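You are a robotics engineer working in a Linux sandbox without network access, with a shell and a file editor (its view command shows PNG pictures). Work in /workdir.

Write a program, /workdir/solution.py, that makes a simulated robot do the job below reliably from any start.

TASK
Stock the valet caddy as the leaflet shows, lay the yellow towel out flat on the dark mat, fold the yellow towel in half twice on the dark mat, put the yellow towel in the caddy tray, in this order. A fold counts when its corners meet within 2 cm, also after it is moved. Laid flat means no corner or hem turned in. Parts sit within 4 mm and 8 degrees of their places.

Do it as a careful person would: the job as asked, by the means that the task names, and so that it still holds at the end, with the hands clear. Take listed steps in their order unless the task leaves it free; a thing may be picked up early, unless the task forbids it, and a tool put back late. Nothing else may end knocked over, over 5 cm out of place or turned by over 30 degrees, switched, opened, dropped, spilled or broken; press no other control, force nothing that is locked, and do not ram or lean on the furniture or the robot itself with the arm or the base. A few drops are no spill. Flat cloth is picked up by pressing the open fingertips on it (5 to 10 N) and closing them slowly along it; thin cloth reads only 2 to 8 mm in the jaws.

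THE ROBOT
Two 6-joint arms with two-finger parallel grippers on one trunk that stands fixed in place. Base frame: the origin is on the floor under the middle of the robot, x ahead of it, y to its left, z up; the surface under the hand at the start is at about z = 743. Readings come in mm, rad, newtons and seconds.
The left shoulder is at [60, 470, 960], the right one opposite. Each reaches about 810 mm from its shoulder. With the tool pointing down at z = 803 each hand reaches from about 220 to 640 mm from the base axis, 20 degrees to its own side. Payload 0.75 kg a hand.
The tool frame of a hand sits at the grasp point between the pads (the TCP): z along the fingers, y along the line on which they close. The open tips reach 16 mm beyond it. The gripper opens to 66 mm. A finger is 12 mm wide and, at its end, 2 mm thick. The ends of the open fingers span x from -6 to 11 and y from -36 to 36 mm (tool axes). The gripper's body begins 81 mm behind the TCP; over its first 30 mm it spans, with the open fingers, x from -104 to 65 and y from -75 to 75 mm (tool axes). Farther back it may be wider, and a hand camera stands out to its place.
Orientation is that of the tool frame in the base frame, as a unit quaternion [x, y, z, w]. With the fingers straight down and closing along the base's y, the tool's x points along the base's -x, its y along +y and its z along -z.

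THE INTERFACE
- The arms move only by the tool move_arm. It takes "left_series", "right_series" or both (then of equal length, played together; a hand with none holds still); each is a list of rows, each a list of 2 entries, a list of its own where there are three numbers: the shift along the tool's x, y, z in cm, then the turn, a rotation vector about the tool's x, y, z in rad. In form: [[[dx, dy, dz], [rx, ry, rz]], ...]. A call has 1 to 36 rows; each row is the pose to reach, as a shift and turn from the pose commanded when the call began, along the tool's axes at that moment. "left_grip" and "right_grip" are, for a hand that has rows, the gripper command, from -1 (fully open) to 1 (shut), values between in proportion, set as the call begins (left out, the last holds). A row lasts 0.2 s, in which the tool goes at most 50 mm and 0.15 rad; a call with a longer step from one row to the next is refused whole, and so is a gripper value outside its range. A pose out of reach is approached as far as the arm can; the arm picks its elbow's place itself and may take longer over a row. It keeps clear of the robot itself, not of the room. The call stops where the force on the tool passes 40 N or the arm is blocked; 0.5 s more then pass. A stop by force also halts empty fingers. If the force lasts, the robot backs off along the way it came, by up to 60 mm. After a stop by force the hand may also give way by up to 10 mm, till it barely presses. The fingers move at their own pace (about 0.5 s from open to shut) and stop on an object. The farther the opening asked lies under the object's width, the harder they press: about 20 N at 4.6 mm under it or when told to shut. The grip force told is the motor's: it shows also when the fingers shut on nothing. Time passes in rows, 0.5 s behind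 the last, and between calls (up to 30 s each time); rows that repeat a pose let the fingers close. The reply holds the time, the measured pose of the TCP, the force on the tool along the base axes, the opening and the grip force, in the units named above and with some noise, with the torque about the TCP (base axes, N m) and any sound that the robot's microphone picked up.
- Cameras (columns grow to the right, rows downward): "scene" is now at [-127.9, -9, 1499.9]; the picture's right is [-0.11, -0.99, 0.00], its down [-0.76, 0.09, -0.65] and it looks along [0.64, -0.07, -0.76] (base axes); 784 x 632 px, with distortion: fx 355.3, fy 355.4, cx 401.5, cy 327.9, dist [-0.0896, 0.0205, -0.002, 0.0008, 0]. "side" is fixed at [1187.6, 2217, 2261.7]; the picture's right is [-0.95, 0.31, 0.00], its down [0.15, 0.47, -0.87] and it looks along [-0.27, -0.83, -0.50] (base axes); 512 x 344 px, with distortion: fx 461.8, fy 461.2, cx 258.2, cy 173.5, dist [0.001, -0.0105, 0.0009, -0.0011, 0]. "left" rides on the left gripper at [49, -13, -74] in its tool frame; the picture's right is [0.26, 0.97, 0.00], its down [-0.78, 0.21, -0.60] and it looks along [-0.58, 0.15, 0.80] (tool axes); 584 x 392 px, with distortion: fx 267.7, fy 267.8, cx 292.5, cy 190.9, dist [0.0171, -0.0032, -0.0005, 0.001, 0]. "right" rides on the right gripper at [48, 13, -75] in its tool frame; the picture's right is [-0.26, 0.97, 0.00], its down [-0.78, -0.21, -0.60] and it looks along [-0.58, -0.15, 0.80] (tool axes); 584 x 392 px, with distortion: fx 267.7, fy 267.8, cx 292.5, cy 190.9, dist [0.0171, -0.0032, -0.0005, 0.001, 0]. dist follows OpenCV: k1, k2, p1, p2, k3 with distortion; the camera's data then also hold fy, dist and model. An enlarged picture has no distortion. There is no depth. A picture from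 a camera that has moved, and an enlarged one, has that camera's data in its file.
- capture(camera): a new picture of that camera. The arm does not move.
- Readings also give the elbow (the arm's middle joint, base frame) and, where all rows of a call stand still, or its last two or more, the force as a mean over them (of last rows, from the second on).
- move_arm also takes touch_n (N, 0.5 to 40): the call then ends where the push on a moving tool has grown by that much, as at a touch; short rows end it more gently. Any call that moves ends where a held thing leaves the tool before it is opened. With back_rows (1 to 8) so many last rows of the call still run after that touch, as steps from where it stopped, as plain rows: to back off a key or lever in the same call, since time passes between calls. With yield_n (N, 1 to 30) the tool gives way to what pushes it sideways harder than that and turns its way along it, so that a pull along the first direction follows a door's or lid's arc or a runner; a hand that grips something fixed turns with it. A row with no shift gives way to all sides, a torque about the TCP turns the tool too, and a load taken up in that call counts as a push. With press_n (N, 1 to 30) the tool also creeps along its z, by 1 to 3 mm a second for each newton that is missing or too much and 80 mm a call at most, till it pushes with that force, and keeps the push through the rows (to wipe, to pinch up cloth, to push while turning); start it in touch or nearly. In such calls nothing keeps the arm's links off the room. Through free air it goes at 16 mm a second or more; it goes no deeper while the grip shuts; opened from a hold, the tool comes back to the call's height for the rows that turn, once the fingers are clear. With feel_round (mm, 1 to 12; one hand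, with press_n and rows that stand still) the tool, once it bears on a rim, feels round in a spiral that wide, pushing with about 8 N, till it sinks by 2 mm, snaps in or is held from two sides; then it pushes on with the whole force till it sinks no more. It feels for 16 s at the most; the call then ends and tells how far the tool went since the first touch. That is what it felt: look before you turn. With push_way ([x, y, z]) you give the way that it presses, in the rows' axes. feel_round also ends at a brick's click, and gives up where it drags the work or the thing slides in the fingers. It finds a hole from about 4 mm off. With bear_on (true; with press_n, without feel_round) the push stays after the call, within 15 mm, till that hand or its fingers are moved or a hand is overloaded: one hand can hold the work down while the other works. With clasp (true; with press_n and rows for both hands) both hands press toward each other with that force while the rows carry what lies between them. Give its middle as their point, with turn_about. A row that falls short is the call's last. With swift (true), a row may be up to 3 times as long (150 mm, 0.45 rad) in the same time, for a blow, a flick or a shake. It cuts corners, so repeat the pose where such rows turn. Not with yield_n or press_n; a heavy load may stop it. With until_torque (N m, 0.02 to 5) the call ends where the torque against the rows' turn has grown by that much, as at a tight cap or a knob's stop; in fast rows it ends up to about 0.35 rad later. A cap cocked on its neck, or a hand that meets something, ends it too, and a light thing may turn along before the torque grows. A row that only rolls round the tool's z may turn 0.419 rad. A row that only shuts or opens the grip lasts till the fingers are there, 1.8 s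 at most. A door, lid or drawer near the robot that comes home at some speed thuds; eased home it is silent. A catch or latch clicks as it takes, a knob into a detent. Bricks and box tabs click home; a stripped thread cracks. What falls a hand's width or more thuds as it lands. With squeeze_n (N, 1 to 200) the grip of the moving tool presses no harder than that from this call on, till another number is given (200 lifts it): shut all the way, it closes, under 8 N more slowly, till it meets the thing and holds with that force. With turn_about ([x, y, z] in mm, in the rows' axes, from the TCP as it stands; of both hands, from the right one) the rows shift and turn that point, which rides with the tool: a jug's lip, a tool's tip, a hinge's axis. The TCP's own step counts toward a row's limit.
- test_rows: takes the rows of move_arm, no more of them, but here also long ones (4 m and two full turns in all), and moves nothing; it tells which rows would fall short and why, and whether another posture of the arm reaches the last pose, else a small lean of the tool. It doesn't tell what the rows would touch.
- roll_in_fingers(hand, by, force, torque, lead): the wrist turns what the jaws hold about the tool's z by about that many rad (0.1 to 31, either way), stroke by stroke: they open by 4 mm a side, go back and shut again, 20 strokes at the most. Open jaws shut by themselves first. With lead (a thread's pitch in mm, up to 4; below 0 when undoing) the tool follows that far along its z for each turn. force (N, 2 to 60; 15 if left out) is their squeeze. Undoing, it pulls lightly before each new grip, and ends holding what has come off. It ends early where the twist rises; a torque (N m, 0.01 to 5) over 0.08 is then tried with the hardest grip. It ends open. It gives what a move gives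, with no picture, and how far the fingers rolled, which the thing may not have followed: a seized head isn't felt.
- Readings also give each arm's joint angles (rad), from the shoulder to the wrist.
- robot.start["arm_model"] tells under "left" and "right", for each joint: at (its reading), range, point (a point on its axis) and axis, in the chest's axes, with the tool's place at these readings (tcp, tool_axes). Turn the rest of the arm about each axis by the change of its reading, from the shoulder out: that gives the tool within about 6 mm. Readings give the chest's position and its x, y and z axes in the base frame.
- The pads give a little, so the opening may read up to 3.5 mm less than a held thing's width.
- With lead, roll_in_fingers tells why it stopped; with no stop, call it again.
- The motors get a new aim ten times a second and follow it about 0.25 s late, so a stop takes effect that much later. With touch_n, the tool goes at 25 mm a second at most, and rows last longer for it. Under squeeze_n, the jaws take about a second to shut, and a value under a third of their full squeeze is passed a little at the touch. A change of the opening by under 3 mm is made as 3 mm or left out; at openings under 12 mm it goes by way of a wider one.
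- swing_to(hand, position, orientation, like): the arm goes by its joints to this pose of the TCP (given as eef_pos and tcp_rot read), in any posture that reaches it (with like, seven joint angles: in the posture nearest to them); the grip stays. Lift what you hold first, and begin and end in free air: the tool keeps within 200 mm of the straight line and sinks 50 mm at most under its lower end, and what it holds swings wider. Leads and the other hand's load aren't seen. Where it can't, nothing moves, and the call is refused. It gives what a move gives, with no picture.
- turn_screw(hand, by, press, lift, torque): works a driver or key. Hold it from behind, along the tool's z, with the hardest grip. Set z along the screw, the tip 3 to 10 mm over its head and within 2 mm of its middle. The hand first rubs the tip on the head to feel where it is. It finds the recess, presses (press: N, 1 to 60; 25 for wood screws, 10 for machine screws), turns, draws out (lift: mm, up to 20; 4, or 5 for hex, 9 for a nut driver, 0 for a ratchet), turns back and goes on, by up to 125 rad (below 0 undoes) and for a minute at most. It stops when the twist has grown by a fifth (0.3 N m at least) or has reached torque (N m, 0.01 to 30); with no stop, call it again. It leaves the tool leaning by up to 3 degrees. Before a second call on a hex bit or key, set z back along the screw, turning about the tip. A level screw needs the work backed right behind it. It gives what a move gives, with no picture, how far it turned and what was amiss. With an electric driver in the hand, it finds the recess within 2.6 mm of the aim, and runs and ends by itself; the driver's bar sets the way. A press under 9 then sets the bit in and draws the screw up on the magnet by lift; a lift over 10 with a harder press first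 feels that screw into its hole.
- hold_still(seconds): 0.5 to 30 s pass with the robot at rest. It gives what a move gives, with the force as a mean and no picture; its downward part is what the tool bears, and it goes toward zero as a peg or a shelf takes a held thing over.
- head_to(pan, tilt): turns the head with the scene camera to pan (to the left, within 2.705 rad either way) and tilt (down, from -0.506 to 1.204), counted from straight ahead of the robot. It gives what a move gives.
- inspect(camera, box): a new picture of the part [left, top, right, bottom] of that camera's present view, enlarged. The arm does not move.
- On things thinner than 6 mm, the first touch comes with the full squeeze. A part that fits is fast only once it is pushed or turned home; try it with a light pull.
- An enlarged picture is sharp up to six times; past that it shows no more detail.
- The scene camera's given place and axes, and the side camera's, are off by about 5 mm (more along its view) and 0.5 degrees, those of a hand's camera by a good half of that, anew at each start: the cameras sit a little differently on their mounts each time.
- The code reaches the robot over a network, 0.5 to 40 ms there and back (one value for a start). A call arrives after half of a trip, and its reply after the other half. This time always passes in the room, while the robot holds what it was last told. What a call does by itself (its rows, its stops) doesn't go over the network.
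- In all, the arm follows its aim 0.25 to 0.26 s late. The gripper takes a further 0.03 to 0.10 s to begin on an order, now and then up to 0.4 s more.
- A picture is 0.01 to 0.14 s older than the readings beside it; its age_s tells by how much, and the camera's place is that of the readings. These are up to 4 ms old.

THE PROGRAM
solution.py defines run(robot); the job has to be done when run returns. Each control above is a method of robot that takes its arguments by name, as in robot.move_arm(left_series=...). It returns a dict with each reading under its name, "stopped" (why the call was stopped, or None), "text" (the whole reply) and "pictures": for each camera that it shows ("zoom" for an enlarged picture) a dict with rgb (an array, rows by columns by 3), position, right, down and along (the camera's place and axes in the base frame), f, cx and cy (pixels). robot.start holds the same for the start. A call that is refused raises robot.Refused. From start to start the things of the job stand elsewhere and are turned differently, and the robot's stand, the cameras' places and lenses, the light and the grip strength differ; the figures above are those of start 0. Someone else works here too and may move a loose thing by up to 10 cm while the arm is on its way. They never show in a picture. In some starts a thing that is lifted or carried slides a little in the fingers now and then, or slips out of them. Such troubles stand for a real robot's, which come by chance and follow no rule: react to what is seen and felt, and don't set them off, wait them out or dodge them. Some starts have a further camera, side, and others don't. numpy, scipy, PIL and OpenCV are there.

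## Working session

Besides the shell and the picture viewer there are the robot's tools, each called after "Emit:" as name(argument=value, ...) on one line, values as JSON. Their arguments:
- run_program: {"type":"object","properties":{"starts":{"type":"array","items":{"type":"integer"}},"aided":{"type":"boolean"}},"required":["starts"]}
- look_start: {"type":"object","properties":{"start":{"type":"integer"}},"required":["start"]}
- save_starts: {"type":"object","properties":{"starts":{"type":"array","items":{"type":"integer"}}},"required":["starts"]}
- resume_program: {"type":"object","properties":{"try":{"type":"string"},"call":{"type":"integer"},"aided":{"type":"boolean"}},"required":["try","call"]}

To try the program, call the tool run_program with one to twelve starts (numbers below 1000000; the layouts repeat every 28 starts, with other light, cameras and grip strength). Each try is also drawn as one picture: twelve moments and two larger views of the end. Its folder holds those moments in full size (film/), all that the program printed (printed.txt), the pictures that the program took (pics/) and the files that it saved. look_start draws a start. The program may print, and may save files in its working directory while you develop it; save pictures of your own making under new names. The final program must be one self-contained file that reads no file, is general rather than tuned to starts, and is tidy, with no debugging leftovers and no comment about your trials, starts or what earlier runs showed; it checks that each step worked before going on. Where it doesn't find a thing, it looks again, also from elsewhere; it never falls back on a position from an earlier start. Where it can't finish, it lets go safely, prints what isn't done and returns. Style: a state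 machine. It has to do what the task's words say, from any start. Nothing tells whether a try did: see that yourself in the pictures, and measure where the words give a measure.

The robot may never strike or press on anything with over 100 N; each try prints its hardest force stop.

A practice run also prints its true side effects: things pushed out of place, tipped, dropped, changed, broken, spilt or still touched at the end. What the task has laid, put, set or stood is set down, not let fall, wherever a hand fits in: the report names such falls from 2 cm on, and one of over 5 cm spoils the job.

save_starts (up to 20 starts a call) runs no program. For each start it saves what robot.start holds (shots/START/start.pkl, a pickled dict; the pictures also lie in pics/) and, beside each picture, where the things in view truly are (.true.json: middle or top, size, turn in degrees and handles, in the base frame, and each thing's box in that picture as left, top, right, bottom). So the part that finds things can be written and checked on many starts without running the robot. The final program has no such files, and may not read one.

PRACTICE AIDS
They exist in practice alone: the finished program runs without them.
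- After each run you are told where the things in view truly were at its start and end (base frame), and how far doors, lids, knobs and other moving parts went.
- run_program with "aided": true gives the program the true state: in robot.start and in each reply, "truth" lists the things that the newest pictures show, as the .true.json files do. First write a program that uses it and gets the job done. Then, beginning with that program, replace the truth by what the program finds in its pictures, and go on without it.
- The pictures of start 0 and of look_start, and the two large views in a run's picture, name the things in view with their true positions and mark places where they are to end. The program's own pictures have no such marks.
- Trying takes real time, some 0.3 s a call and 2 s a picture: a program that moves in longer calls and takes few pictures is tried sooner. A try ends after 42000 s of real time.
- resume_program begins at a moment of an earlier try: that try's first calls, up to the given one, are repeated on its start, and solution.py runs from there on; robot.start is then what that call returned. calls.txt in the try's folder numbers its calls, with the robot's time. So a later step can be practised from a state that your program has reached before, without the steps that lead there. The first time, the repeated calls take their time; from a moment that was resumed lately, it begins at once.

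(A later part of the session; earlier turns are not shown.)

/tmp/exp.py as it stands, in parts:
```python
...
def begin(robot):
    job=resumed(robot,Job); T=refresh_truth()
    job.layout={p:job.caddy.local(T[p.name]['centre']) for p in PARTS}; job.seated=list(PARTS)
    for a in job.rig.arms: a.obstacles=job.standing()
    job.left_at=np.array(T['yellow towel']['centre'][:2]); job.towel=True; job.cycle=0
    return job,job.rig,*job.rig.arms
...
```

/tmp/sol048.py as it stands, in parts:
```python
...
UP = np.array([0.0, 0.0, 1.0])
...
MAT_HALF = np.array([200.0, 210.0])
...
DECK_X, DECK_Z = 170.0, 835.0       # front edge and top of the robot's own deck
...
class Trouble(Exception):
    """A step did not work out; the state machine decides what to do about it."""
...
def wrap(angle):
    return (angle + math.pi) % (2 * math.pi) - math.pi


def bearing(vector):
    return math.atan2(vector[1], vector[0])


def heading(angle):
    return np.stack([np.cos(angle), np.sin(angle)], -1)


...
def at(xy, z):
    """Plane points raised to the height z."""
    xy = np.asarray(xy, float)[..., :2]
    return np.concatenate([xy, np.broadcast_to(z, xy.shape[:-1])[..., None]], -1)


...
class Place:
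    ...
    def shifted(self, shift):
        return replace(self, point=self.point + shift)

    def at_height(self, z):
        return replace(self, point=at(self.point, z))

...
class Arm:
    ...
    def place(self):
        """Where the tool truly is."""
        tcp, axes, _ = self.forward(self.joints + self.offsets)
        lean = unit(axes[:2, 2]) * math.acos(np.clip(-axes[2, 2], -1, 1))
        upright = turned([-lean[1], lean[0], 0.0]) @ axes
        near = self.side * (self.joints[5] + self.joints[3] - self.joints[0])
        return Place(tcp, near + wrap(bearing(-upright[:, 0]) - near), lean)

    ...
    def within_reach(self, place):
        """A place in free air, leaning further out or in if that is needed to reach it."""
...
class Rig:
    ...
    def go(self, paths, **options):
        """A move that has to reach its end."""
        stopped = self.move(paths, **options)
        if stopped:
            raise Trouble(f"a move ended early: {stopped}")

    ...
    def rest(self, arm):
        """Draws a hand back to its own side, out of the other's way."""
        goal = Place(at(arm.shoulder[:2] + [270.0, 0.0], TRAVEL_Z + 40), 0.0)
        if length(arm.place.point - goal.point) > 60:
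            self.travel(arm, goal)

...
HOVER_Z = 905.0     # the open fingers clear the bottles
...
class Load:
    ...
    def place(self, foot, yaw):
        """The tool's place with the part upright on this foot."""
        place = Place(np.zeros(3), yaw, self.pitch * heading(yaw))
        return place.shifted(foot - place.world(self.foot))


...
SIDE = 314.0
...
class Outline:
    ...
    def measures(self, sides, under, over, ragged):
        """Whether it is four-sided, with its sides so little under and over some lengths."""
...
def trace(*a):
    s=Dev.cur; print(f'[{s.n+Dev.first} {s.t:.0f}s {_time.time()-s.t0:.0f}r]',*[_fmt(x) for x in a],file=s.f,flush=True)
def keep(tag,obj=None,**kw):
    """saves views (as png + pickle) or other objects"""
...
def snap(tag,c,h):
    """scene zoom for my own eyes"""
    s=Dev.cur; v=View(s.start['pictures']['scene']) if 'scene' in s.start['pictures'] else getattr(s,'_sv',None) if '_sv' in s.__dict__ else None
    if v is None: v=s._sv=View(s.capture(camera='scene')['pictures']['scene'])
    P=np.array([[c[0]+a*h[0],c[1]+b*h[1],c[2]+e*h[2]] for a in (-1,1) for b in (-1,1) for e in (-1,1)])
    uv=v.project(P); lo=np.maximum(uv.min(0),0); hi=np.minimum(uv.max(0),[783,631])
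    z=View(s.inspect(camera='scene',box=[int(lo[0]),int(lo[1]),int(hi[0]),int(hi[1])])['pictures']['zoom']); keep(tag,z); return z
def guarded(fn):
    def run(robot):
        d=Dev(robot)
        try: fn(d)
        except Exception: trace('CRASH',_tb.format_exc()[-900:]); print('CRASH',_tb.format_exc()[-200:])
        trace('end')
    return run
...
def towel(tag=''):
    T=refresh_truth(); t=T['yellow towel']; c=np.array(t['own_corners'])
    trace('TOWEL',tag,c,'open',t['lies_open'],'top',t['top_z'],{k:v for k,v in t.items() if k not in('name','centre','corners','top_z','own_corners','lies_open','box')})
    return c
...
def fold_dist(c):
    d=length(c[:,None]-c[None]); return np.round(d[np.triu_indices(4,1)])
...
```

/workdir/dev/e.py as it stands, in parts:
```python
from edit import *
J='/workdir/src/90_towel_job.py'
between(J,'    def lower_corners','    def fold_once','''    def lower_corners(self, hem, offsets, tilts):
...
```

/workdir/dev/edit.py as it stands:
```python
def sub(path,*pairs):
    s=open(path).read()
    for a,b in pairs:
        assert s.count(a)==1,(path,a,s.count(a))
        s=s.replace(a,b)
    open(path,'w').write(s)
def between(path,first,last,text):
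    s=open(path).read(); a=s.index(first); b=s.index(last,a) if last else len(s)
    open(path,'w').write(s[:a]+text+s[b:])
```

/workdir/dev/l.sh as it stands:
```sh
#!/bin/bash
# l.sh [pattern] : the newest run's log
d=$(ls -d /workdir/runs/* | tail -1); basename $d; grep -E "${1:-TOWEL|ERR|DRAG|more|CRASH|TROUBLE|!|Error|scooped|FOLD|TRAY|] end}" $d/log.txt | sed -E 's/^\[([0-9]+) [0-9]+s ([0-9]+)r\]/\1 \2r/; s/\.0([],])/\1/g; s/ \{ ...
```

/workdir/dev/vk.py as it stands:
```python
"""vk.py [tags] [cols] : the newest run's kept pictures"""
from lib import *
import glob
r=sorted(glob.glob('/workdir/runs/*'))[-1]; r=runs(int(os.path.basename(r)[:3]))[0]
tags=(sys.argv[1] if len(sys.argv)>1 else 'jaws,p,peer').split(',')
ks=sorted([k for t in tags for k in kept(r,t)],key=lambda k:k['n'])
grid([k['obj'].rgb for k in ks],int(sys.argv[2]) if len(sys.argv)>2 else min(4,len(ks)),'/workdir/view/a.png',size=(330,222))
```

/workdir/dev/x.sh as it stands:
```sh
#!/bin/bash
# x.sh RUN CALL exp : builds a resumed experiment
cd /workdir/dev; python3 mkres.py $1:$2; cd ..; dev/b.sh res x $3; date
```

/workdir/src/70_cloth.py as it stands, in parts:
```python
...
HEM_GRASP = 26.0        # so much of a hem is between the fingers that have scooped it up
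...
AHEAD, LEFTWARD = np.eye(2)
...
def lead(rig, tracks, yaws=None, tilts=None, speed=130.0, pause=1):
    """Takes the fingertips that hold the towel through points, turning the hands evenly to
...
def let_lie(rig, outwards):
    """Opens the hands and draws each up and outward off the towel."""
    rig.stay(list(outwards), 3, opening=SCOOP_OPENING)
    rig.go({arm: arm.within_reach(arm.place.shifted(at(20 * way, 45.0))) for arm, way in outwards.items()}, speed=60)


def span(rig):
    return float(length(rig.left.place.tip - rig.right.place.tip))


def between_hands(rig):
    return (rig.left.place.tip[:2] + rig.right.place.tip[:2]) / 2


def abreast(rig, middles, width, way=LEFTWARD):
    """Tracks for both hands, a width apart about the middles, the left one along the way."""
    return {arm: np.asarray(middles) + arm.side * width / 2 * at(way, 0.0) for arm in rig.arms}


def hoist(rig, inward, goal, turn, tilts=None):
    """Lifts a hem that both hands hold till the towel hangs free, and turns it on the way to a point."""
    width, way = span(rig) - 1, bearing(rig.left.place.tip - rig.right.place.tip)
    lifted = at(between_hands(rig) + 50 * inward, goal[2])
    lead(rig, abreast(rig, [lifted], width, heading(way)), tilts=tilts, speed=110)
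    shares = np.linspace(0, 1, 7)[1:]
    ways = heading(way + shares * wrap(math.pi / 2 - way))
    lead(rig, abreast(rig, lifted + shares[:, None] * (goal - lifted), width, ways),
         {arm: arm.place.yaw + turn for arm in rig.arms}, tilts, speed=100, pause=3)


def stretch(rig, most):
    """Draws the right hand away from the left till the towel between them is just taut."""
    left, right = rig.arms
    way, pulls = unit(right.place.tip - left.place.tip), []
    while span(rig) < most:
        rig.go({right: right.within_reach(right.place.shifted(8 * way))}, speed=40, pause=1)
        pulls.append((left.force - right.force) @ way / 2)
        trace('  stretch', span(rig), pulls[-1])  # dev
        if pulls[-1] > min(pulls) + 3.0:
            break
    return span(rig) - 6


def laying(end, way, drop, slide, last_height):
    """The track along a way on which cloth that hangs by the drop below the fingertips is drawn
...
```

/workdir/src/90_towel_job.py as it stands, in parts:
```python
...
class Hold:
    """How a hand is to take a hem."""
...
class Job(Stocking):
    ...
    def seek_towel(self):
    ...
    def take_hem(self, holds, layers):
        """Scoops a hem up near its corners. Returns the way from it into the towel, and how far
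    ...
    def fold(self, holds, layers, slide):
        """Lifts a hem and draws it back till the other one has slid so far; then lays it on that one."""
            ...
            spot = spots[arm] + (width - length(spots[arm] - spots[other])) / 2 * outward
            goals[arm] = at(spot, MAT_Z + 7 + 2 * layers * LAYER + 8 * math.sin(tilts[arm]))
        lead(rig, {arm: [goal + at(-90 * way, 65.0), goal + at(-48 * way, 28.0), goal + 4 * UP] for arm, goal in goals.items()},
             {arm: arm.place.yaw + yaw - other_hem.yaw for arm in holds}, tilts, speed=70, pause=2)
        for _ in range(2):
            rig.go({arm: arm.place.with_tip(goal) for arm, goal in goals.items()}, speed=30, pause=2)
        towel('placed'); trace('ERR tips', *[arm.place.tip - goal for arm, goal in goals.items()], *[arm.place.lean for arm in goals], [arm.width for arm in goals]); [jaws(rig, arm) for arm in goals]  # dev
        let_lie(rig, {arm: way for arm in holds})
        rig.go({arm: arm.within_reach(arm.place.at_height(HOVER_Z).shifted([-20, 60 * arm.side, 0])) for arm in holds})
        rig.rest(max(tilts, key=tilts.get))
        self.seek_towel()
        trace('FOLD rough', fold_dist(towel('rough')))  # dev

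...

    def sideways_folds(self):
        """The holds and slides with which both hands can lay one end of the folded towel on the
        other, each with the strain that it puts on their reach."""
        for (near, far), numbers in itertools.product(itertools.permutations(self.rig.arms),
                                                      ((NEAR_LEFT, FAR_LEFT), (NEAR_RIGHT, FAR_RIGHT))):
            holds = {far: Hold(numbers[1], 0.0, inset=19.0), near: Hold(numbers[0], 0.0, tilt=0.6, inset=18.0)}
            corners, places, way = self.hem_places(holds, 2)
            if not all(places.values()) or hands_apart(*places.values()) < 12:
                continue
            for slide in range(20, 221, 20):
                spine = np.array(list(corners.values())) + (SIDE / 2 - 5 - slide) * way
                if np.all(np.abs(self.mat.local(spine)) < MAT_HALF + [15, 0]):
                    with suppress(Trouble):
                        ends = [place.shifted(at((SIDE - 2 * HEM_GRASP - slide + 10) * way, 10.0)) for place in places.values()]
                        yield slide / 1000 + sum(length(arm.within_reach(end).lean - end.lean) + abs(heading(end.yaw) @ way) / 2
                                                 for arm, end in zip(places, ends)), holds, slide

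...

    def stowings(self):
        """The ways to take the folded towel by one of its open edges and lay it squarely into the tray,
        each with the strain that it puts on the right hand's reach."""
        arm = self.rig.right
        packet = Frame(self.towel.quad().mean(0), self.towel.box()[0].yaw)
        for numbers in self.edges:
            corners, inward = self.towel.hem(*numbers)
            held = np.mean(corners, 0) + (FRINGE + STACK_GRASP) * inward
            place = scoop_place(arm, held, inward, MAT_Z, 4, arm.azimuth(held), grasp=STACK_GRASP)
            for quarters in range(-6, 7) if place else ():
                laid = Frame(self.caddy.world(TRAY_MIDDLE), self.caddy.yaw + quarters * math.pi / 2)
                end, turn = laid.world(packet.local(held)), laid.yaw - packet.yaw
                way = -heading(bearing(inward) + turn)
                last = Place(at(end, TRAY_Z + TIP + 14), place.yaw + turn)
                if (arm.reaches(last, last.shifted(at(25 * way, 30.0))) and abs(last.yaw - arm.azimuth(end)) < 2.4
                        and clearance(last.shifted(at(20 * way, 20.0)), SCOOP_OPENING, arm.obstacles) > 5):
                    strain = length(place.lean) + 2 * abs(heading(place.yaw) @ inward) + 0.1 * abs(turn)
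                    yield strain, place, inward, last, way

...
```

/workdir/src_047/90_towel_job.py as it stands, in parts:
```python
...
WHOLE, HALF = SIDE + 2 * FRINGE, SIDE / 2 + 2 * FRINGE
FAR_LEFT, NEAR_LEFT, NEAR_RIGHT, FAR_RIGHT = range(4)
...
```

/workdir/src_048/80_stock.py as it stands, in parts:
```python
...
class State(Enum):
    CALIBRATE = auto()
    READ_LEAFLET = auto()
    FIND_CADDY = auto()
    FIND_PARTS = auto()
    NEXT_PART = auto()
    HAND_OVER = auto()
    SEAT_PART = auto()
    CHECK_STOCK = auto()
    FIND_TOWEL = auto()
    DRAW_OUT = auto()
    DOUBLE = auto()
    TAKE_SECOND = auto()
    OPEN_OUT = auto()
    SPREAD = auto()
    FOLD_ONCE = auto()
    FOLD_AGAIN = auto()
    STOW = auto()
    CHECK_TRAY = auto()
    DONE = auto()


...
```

View /workdir/view/a.png

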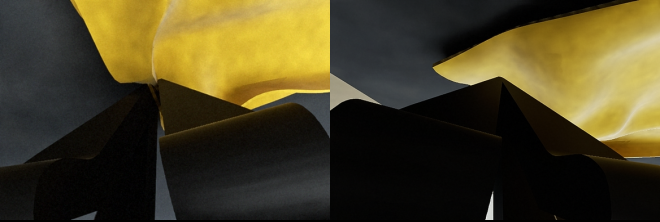

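```bash
cd /workdir; python3 - <<'E'
import sys; sys.path.insert(0,'dev')
from edit import *
between('src/90_towel_job.py','    def sideways_folds','    def stowings','''    def turn_towel(self):
        """Takes the towel by its fold and lays it down with its ends near and far."""
        rig = self.rig
        inward, _ = self.take_hem({arm: Hold(number, -math.pi / 2, inset=45.0)
                                   for arm, number in zip(rig.arms, (NEAR_LEFT, NEAR_RIGHT))}, 2)
        end = np.array([DECK_X + 100 + SIDE / 2, min(-80, self.mat.origin[1] + MAT_HALF[1] - SIDE / 2 + 12)])
        track = laying(end, -LEFTWARD, SIDE / 2 - HEM_GRASP, 40.0, 12.0)
        self.left_at = end + SIDE / 6 * LEFTWARD
        towel('held4'); trace('ERR', [arm.width for arm in rig.arms])  # dev
        width = hoist(rig, inward, track[0], wrap(math.pi / 2 - bearing(inward)))
        towel('hung4'); snap('p', track[0] - 70 * UP, (170, 120, 80))  # dev
        lead(rig, abreast(rig, track[1:], width, -AHEAD), speed=70)
        towel('laid4'); trace('ERR', *[arm.place.lean for arm in rig.arms])  # dev
        let_lie(rig, {arm: -LEFTWARD for arm in rig.arms})
        self.withdraw()
        if not self.seek_towel().measures(np.tile([WHOLE, HALF], 2), 25, 25, 25):
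            raise Trouble("the first fold has come undone")
        trace('TURNED', fold_dist(towel('turned')))  # dev
        return State.FOLD_AGAIN

    def fold_again(self):
        """Lays the near end of the folded towel on the far one."""
        left, right = self.rig.arms
        self.fold({right: Hold(NEAR_RIGHT, -math.pi / 2, tilt=-0.5, inset=28.0),
                   left: Hold(NEAR_LEFT, math.pi / 2, tilt=-0.2, inset=24.0)}, 2, 80.0)
        self.shunned = self.left_at - SIDE / 4 * AHEAD
        if not self.towel.measures(HALF, 35, 35, 40):
            raise Trouble("the second fold is not even")
        trace('FOLD2', fold_dist(towel('fold2')))  # dev
        return State.STOW

    def withdraw(self):
        """Raises both hands and parts them."""
        self.rig.go({arm: arm.within_reach(arm.place.at_height(HOVER_Z).shifted([-20, 90 * arm.side, 0]))
                     for arm in self.rig.arms})

''')
sub('src/90_towel_job.py',("""        rig.go({arm: arm.within_reach(arm.place.at_height(HOVER_Z).shifted([-20, 60 * arm.side, 0])) for arm in holds})
        rig.rest(max(tilts, key=tilts.get))
""","""        self.withdraw()
"""))
between('src/70_cloth.py','def hoist','def stretch','''def hoist(rig, inward, goal, turn):
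    """Lifts a hem that both hands hold till the towel hangs free, and turns it on the way to
    a point; returns how far apart the hands are."""
    width, way = span(rig) - 1, bearing(rig.left.place.tip - rig.right.place.tip)
    lifted = at(between_hands(rig) + 50 * inward, goal[2])
    lead(rig, abreast(rig, [lifted], width, heading(way)), speed=110)
    shares = np.linspace(0, 1, 7)[1:]
    lead(rig, abreast(rig, lifted + shares[:, None] * (goal - lifted), width, heading(way + shares * turn)),
         {arm: arm.place.yaw + turn for arm in rig.arms}, speed=100, pause=3)
    return width


''')
sub('src/80_stock.py',("    FOLD_AGAIN = auto()","    TURN_TOWEL = auto()\n    FOLD_AGAIN = auto()"))
E
cat > exp/x7.py <<'E'
def main(robot):
    job,rig,L,R=begin(robot)
    job.seek_towel(); towel('begin'); job.turn_towel(); keep('p',job.towel.views[-1])
run=guarded(main)
E
dev/x.sh 057_start25 735 x7
```

```text
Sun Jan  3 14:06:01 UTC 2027
```

Emit:
resume_program(try="057_start25", call=735, aided=true)

```text
start 25: the program ran to its end; ended at 1260 s after 50 calls; force stops 0; side effects: none; picture: runs/081_start25/film.png
truly, at the start (base frame, mm): valet caddy middle [513.0, -365.0, 760.0], turned -12.0 degrees; glass cleaner bottle middle [269.0, 479.0, 800.0], turned -76.0 degrees; wax bottle middle [342.0, 296.0, 800.0], turned -97.0 degrees; wheel cleaner bottle middle [330.0, 376.0, 800.0], turned -14.0 degrees; touch-up paint stick middle [415.0, 500.0, 782.0], turned -47.0 degrees; lacquer stick middle [256.0, 340.0, 782.0], turned -54.0 degrees; door seal stick middle [331.0, 453.0, 782.0], turned 34.0 degrees; lock oil stick middle [273.0, 421.0, 782.0], turned -161.0 degrees; yellow towel middle [552.0, 447.0, 755.0], its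 own corners [[557.0, 467.0, 741.0], [617.0, 397.0, 741.0], [540.0, 395.0, 753.0], [470.0, 579.0, 741.0]], 29% lying open; dark mat top [435.0, 40.0, 743.0], turned -90.0 degrees; caddy tray top [501.0, -423.0, 744.0], turned -12.0 degrees
truly, at the end (base frame, mm): valet caddy middle [513.0, -365.0, 760.0], turned -12.0 degrees; glass cleaner bottle middle [471.0, -227.0, 808.0], turned -130.0 degrees; wax bottle middle [539.0, -241.0, 808.0], turned 67.0 degrees; wheel cleaner bottle middle [606.0, -255.0, 808.0], turned -84.0 degrees; touch-up paint stick middle [452.0, -284.0, 790.0], turned -146.0 degrees; lacquer stick middle [502.0, -293.0, 790.0], turned 38.0 degrees; door seal stick middle [552.0, -303.0, 790.0], turned -10.0 degrees; lock oil stick middle [602.0, -313.0, 790.0], turned 176.0 degrees; yellow towel middle [432.0, -25.0, 746.0], its own corners [[273.0, 55.0, 744.0], [588.0, 45.0, 757.0], [595.0, 33.0, 754.0], [277.0, 44.0, 758.0]], 51% lying open; dark mat top [435.0, 40.0, 743.0], turned -90.0 degrees; caddy tray top [501.0, -423.0, 744.0], turned -12.0 degrees; valet leaflet middle [797.0, -66.0, 873.0], turned -84.0 degrees
```

```bash
cd /workdir; dev/l.sh 'TOWEL|ERR|CRASH|TRAY|VARI|Trouble|!|scooped|measures|\] end'; cd dev; python3 vk.py
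```

```text
081_start25
749 26r TOWEL begin [[462,202,746],[456,-106,751],[458,-106,753],[459,203,757]] open 0.49 top 759.00
760 68r   scooped [330.5,168.6] [2.91,-3.88] 2.20
768 107r   scooped [331.7,-63.7] [-0.47,-1.45] 2.00
769 108r TOWEL held4 [[462,202,746],[455,-106,752],[453,-113,753],[458,204,758]] open 0.44 top 770.00
769 108r ERR [2.20,2.00]
772 148r TOWEL hung4 [[270,91,764],[580,77,772],[588,77,787],[273,119,783]] open 0.11 top 925.00
776 177r TOWEL laid4 [[273,55,744],[588,45,757],[596,33,754],[278,44,758]] open 0.46 top 785.00
776 177r ERR [0.09,-0.18] [0.25,0.21]
784 201r measures [432.4,-18.9] -0.01 [3.74,-1.22,-0.99,-1.35] rag 7.57 area 0.53
785 203r TOWEL turned [[273,55,744],[588,45,757],[595,33,754],[277,44,758]] open 0.51 top 762.00
785 203r end
```

View /workdir/view/a.png

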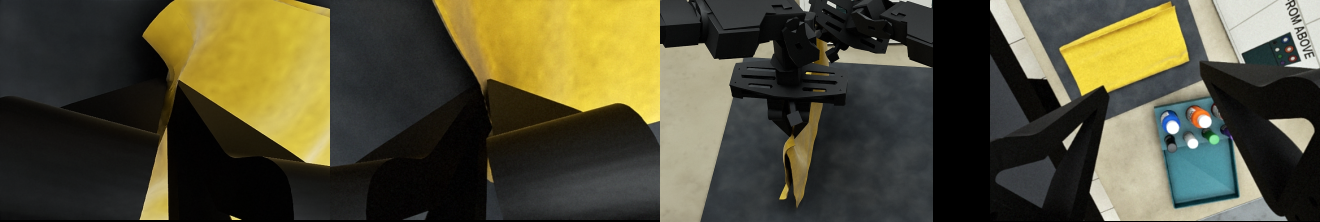

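```bash
cd /workdir; wc -l src/*.py; cat src/70_cloth.py
```

```text
    32 src/00_head.py
   179 src/10_geometry.py
   333 src/20_arm.py
   140 src/30_calibration.py
   293 src/40_kit.py
   238 src/50_handling.py
   244 src/60_towel.py
   229 src/70_cloth.py
   227 src/80_stock.py
   426 src/90_towel_job.py
  2341 total
# ---------------------------------------------------------------- handling the towel

PINCH_OPENING = 44.0
SCOOP_OPENING = 38.0
FLAP = 16.0             # the cloth that a pinch leaves beyond its outer fingertip
HEM_GRASP = 26.0        # so much of a hem is between the fingers that have scooped it up
HEM_INSET = 26.0        # and so far from its corner
STACK_GRASP, STACK_INSET = 36.0, 66.0       # the like for the four hems of the folded towel
LAYER = 1.9             # the cloth's thickness
DIPS = {1: 0.033, 2: 0.13, 4: 0.21}         # a hand's lean with one fingertip on so many layers
PRESS = 6.0             # newtons
STILL = np.zeros(2)
AHEAD, LEFTWARD = np.eye(2)


def pinch_place(arm, middle, way, level, yaw, tilt=0.0, stroke=STILL, dip=0.0):
    """The place, with a yaw near the one given, at which the fingertips close along about a way
    on a point, and from which they can make a stroke. The hand leans along its heading by the
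    tilt, or more, and along the way by the dip. None if out of reach."""
    azimuth = arm.azimuth(middle)
    yaws = azimuth + wrap(bearing(way) + np.array([0.5, -0.5]) * math.pi - azimuth)
    leans = sorted(np.arange(tilt or -0.35, 0.76, 0.05), key=abs)
    for square in sorted(yaws, key=lambda other: abs(other - yaw)):
        outward = np.sign(math.cos(square - azimuth))
        for askew, lean in itertools.product((0.0, 0.15, -0.15, 0.3, -0.3, 0.45, -0.45, 0.6, -0.6), leans):
            ahead = heading(square + askew)
            place = Place(np.zeros(3), square + askew, outward * lean * ahead + dip * (way @ across(ahead)) * across(ahead))
            place = standing_on(place, at(middle, level))
            ends = [place, place.shifted(at(stroke, 0.0))]
            if (all(clearance(end, PINCH_OPENING, arm.obstacles) > 7 for end in ends)
                    and arm.reaches(*ends, place.shifted(at(6 * heading(azimuth), 25.0)))):
                return place
    return None


def standing_on(place, point):
    """A place shifted so that the fingertips stand on a point with their lower corners."""
    return place.with_tip(point + 8 * abs(place.axes[2, 0]) * UP)


def beside_corner(point, inward, along_hem):
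    """The middle of a pinch near a corner, which has both fingertips on the cloth."""
    return point + (FLAP + PINCH_OPENING / 2) * inward + HEM_INSET * along_hem


def land(rig, arm):
    """Presses the fingertips down until they sink no more."""
    for _ in range(4):
        before = arm.place.tip[2]
        rig.press({arm: STILL}, PRESS, rows=6)
        trace('  pressed', arm.place.tip, arm.force)  # dev
        if arm.force[2] > 5 and (arm.place.tip[2] > before - 0.7 or arm.place.tip[2] < CLOTH_Z + 1):
            return


def hover(rig, places, opening):
    """Brings the hands over their places."""
    if not all(places.values()):
        raise Trouble("the towel is out of reach")
    rig.go({arm: [arm.within_reach(stop) for stop in (arm.place.at_height(max(arm.place.point[2], HOVER_Z)),
                                                      place.at_height(HOVER_Z), place.shifted(55 * UP))]
            for arm, place in places.items()}, opening=opening, pause=1)


def press_down(rig, arm, place, opening):
    """Brings the fingertips down on a place until they press there."""
    if place is None or length(arm.place.tip[:2] - place.tip[:2]) > 25:
        hover(rig, {arm: place}, opening)
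    rig.go({arm: place.shifted(32 * UP)}, speed=60, opening=opening, pause=2)
    for height in (20, 10, 3):
        if arm.place.tip[2] > place.tip[2] + height + 3:
            rig.move({arm: arm.place.with_tip(place.tip + height * UP)}, speed=40, pause=2)
        trace('  down', arm.place.tip - place.tip, (arm.place.lean - place.lean) * 1000)  # dev
    land(rig, arm)


def close_on(rig, arm, sweep=STILL):
    """Closes the pressing fingertips along the cloth and eases off."""
    rig.press({arm: sweep}, PRESS, rows=7, opening=0.0, squeeze_n=16)
    trace('  pinched', arm.place.tip, arm.width)  # dev
    rig.go({arm: arm.place.shifted(10 * UP)}, speed=50)
    jaws(rig, arm)  # dev


def has_cloth(arm):
    return 0.9 < arm.width < 24


def pinch(rig, arm, place, opening=PINCH_OPENING):
    """Pinches up the top layer of cloth; tells whether it was caught."""
    press_down(rig, arm, place, opening)
    close_on(rig, arm)
    return has_cloth(arm)


def scoop_place(arm, held, inward, level, layers, yaw, tilt=0.0, grasp=HEM_GRASP):
    """The place at which one fingertip stands on some layers of cloth and the other beside them."""
    middle = held - (grasp + SCOOP_OPENING - HEM_GRASP) / 2 * inward
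    return pinch_place(arm, middle, inward, level + layers * LAYER / 2, yaw, tilt, held - middle,
                       dip=DIPS[layers])


def scoop(rig, arm, place, inward, grasp=HEM_GRASP):
    """Holds the cloth down with one fingertip while the other sweeps its edge up against it;
    returns the point that was held down."""
    press_down(rig, arm, place, grasp + SCOOP_OPENING - HEM_GRASP)
    closing = arm.place.axes[:2, 1]
    sweep = arm.width / 2 * closing * np.sign(closing @ inward)
    held = arm.place.tip[:2] + sweep
    close_on(rig, arm, 1.2 * sweep)
    trace('  scooped', held, arm.place.tip[:2] - held, arm.width)  # dev
    return held


def lift_off(rig, arms):
    rig.go({arm: arm.within_reach(arm.place.shifted(50 * UP)) for arm in arms}, speed=70)


def smooth(rig, arm, corner, outward, level):
    """Strokes a corner flat: one fingertip holds the cloth down while the other slides out over it."""
    stroke = FULL_OPENING / 2 * outward
    place = pinch_place(arm, corner - FULL_OPENING * outward, outward, level, arm.azimuth(corner), stroke=stroke, dip=0.04)
    press_down(rig, arm, place, 0.0)
    for opening in np.linspace(0, FULL_OPENING, 6)[1:]:
        rig.press({arm: stroke / 5}, PRESS, rows=3, opening=opening)
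        trace('  smooth', arm.place.tip - at(corner, 0.0), arm.width, arm.force)  # dev
    lift_off(rig, [arm])


def lead(rig, tracks, yaws=None, tilts=None, speed=130.0, pause=1):
    """Takes the fingertips that hold the towel through points, turning the hands evenly to
    their last yaws and tilts, and leaning them further only where their reach asks it."""
    tracks = {arm: np.vstack([arm.place.tip, points]) for arm, points in tracks.items()}
    legs = np.max([length(np.diff(points, axis=0)) for points in tracks.values()], 0) + 1e-3
    marks = np.r_[0, np.cumsum(legs)]
    stops = np.concatenate([np.linspace(a, b, math.ceil((b - a) / (0.2 * speed)) + 1)[1:]
                            for a, b in zip(marks, marks[1:])])
    paths = {arm: [] for arm in tracks}
    for arm, points in tracks.items():
        start, tilt = arm.place, (tilts or {}).get(arm, 0.0)
        turn, extra = (yaws or {}).get(arm, start.yaw) - start.yaw, start.lean - tilt * heading(start.yaw)
        for share in stops / marks[-1]:
            tip = np.array([np.interp(share * marks[-1], marks, column) for column in points.T])
            yaw = start.yaw + share * turn
            place = Place(tip, yaw, tilt * heading(yaw) + (1 - share) * extra).with_tip(tip)
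            paths[arm].append(arm.within_reach(place).with_tip(tip))
    rig.go(paths, speed=1.5 * speed, pause=pause)
    if any(arm.width < 0.5 for arm in tracks):
        raise Trouble("the towel slipped out of the fingers")


def unpinch(rig, outwards, drag=STILL):
    """Lands the pinches, which hang low over the bench, backward so that their flaps trail
    outward; then opens the pressing fingers, which draws the pinched loops flat again, and
    drags the slack out of the cloth behind them."""
    paths = {}
    for arm, way in outwards.items():
        here = arm.place
        spot = here.tip[:2] - 0.65 * (here.tip[2] - CLOTH_Z) * way
        place = pinch_place(arm, spot, across(heading(here.yaw)), CLOTH_Z + 6, here.yaw, stroke=45 * way + drag)
        paths[arm] = place if place and abs(place.yaw - here.yaw) < 1 else here.with_tip(at(spot, CLOTH_Z + 6))
    rig.go(paths, speed=50, pause=1)
    for arm in outwards:
        land(rig, arm)
    for opening, slide in ((0.0, 18), (16.0, 9), (32.0, 9), (PINCH_OPENING + 6, 9)):
        rig.press({arm: slide * way for arm, way in outwards.items()}, PRESS, rows=4, opening=opening)
        trace('  unpinch', *[arm.place.tip for arm in outwards])  # dev
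    if drag.any():
        towel('undragged')  # dev
        rig.press({arm: drag for arm in outwards}, PRESS, rows=7)
        trace('  dragged', *[arm.place.tip for arm in outwards])  # dev
    lift_off(rig, outwards)


def let_lie(rig, outwards):
    """Opens the hands and draws each up and outward off the towel."""
    rig.stay(list(outwards), 3, opening=SCOOP_OPENING)
    rig.go({arm: arm.within_reach(arm.place.shifted(at(20 * way, 45.0))) for arm, way in outwards.items()}, speed=60)


def span(rig):
    return float(length(rig.left.place.tip - rig.right.place.tip))


def between_hands(rig):
    return (rig.left.place.tip[:2] + rig.right.place.tip[:2]) / 2


def abreast(rig, middles, width, way=LEFTWARD):
    """Tracks for both hands, a width apart about the middles, the left one along the way."""
    return {arm: np.asarray(middles) + arm.side * width / 2 * at(way, 0.0) for arm in rig.arms}


def hoist(rig, inward, goal, turn):
    """Lifts a hem that both hands hold till the towel hangs free, and turns it on the way to
    a point; returns how far apart the hands are."""
    width, way = span(rig) - 1, bearing(rig.left.place.tip - rig.right.place.tip)
    lifted = at(between_hands(rig) + 50 * inward, goal[2])
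    lead(rig, abreast(rig, [lifted], width, heading(way)), speed=110)
    shares = np.linspace(0, 1, 7)[1:]
    lead(rig, abreast(rig, lifted + shares[:, None] * (goal - lifted), width, heading(way + shares * turn)),
         {arm: arm.place.yaw + turn for arm in rig.arms}, speed=100, pause=3)
    return width


def stretch(rig, most):
    """Draws the right hand away from the left till the towel between them is just taut."""
    left, right = rig.arms
    way, pulls = unit(right.place.tip - left.place.tip), []
    while span(rig) < most:
        rig.go({right: right.within_reach(right.place.shifted(8 * way))}, speed=40, pause=1)
        pulls.append((left.force - right.force) @ way / 2)
        trace('  stretch', span(rig), pulls[-1])  # dev
        if pulls[-1] > min(pulls) + 3.0:
            break
    return span(rig) - 6


def laying(end, way, drop, slide, last_height):
    """The track along a way on which cloth that hangs by the drop below the fingertips is drawn
    out flat, while its low edge trails by the slide."""
    curve = [(0.0, 0.0, 1.0), (0.0, 0.35, 1.0), (0.2, 0.7, 0.85), (0.5, 0.85, 0.68), (0.8, 0.9, 0.41),
             (0.94, 0.95, 0.21), (1.0, 1.0, 0.0)]
    track = np.array([at(end - ((1 - a) * drop + (1 - b) * slide) * way, MAT_Z + max(c * drop, last_height))
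                      for a, b, c in curve])
    track[0, 2] += 35
    return track
```

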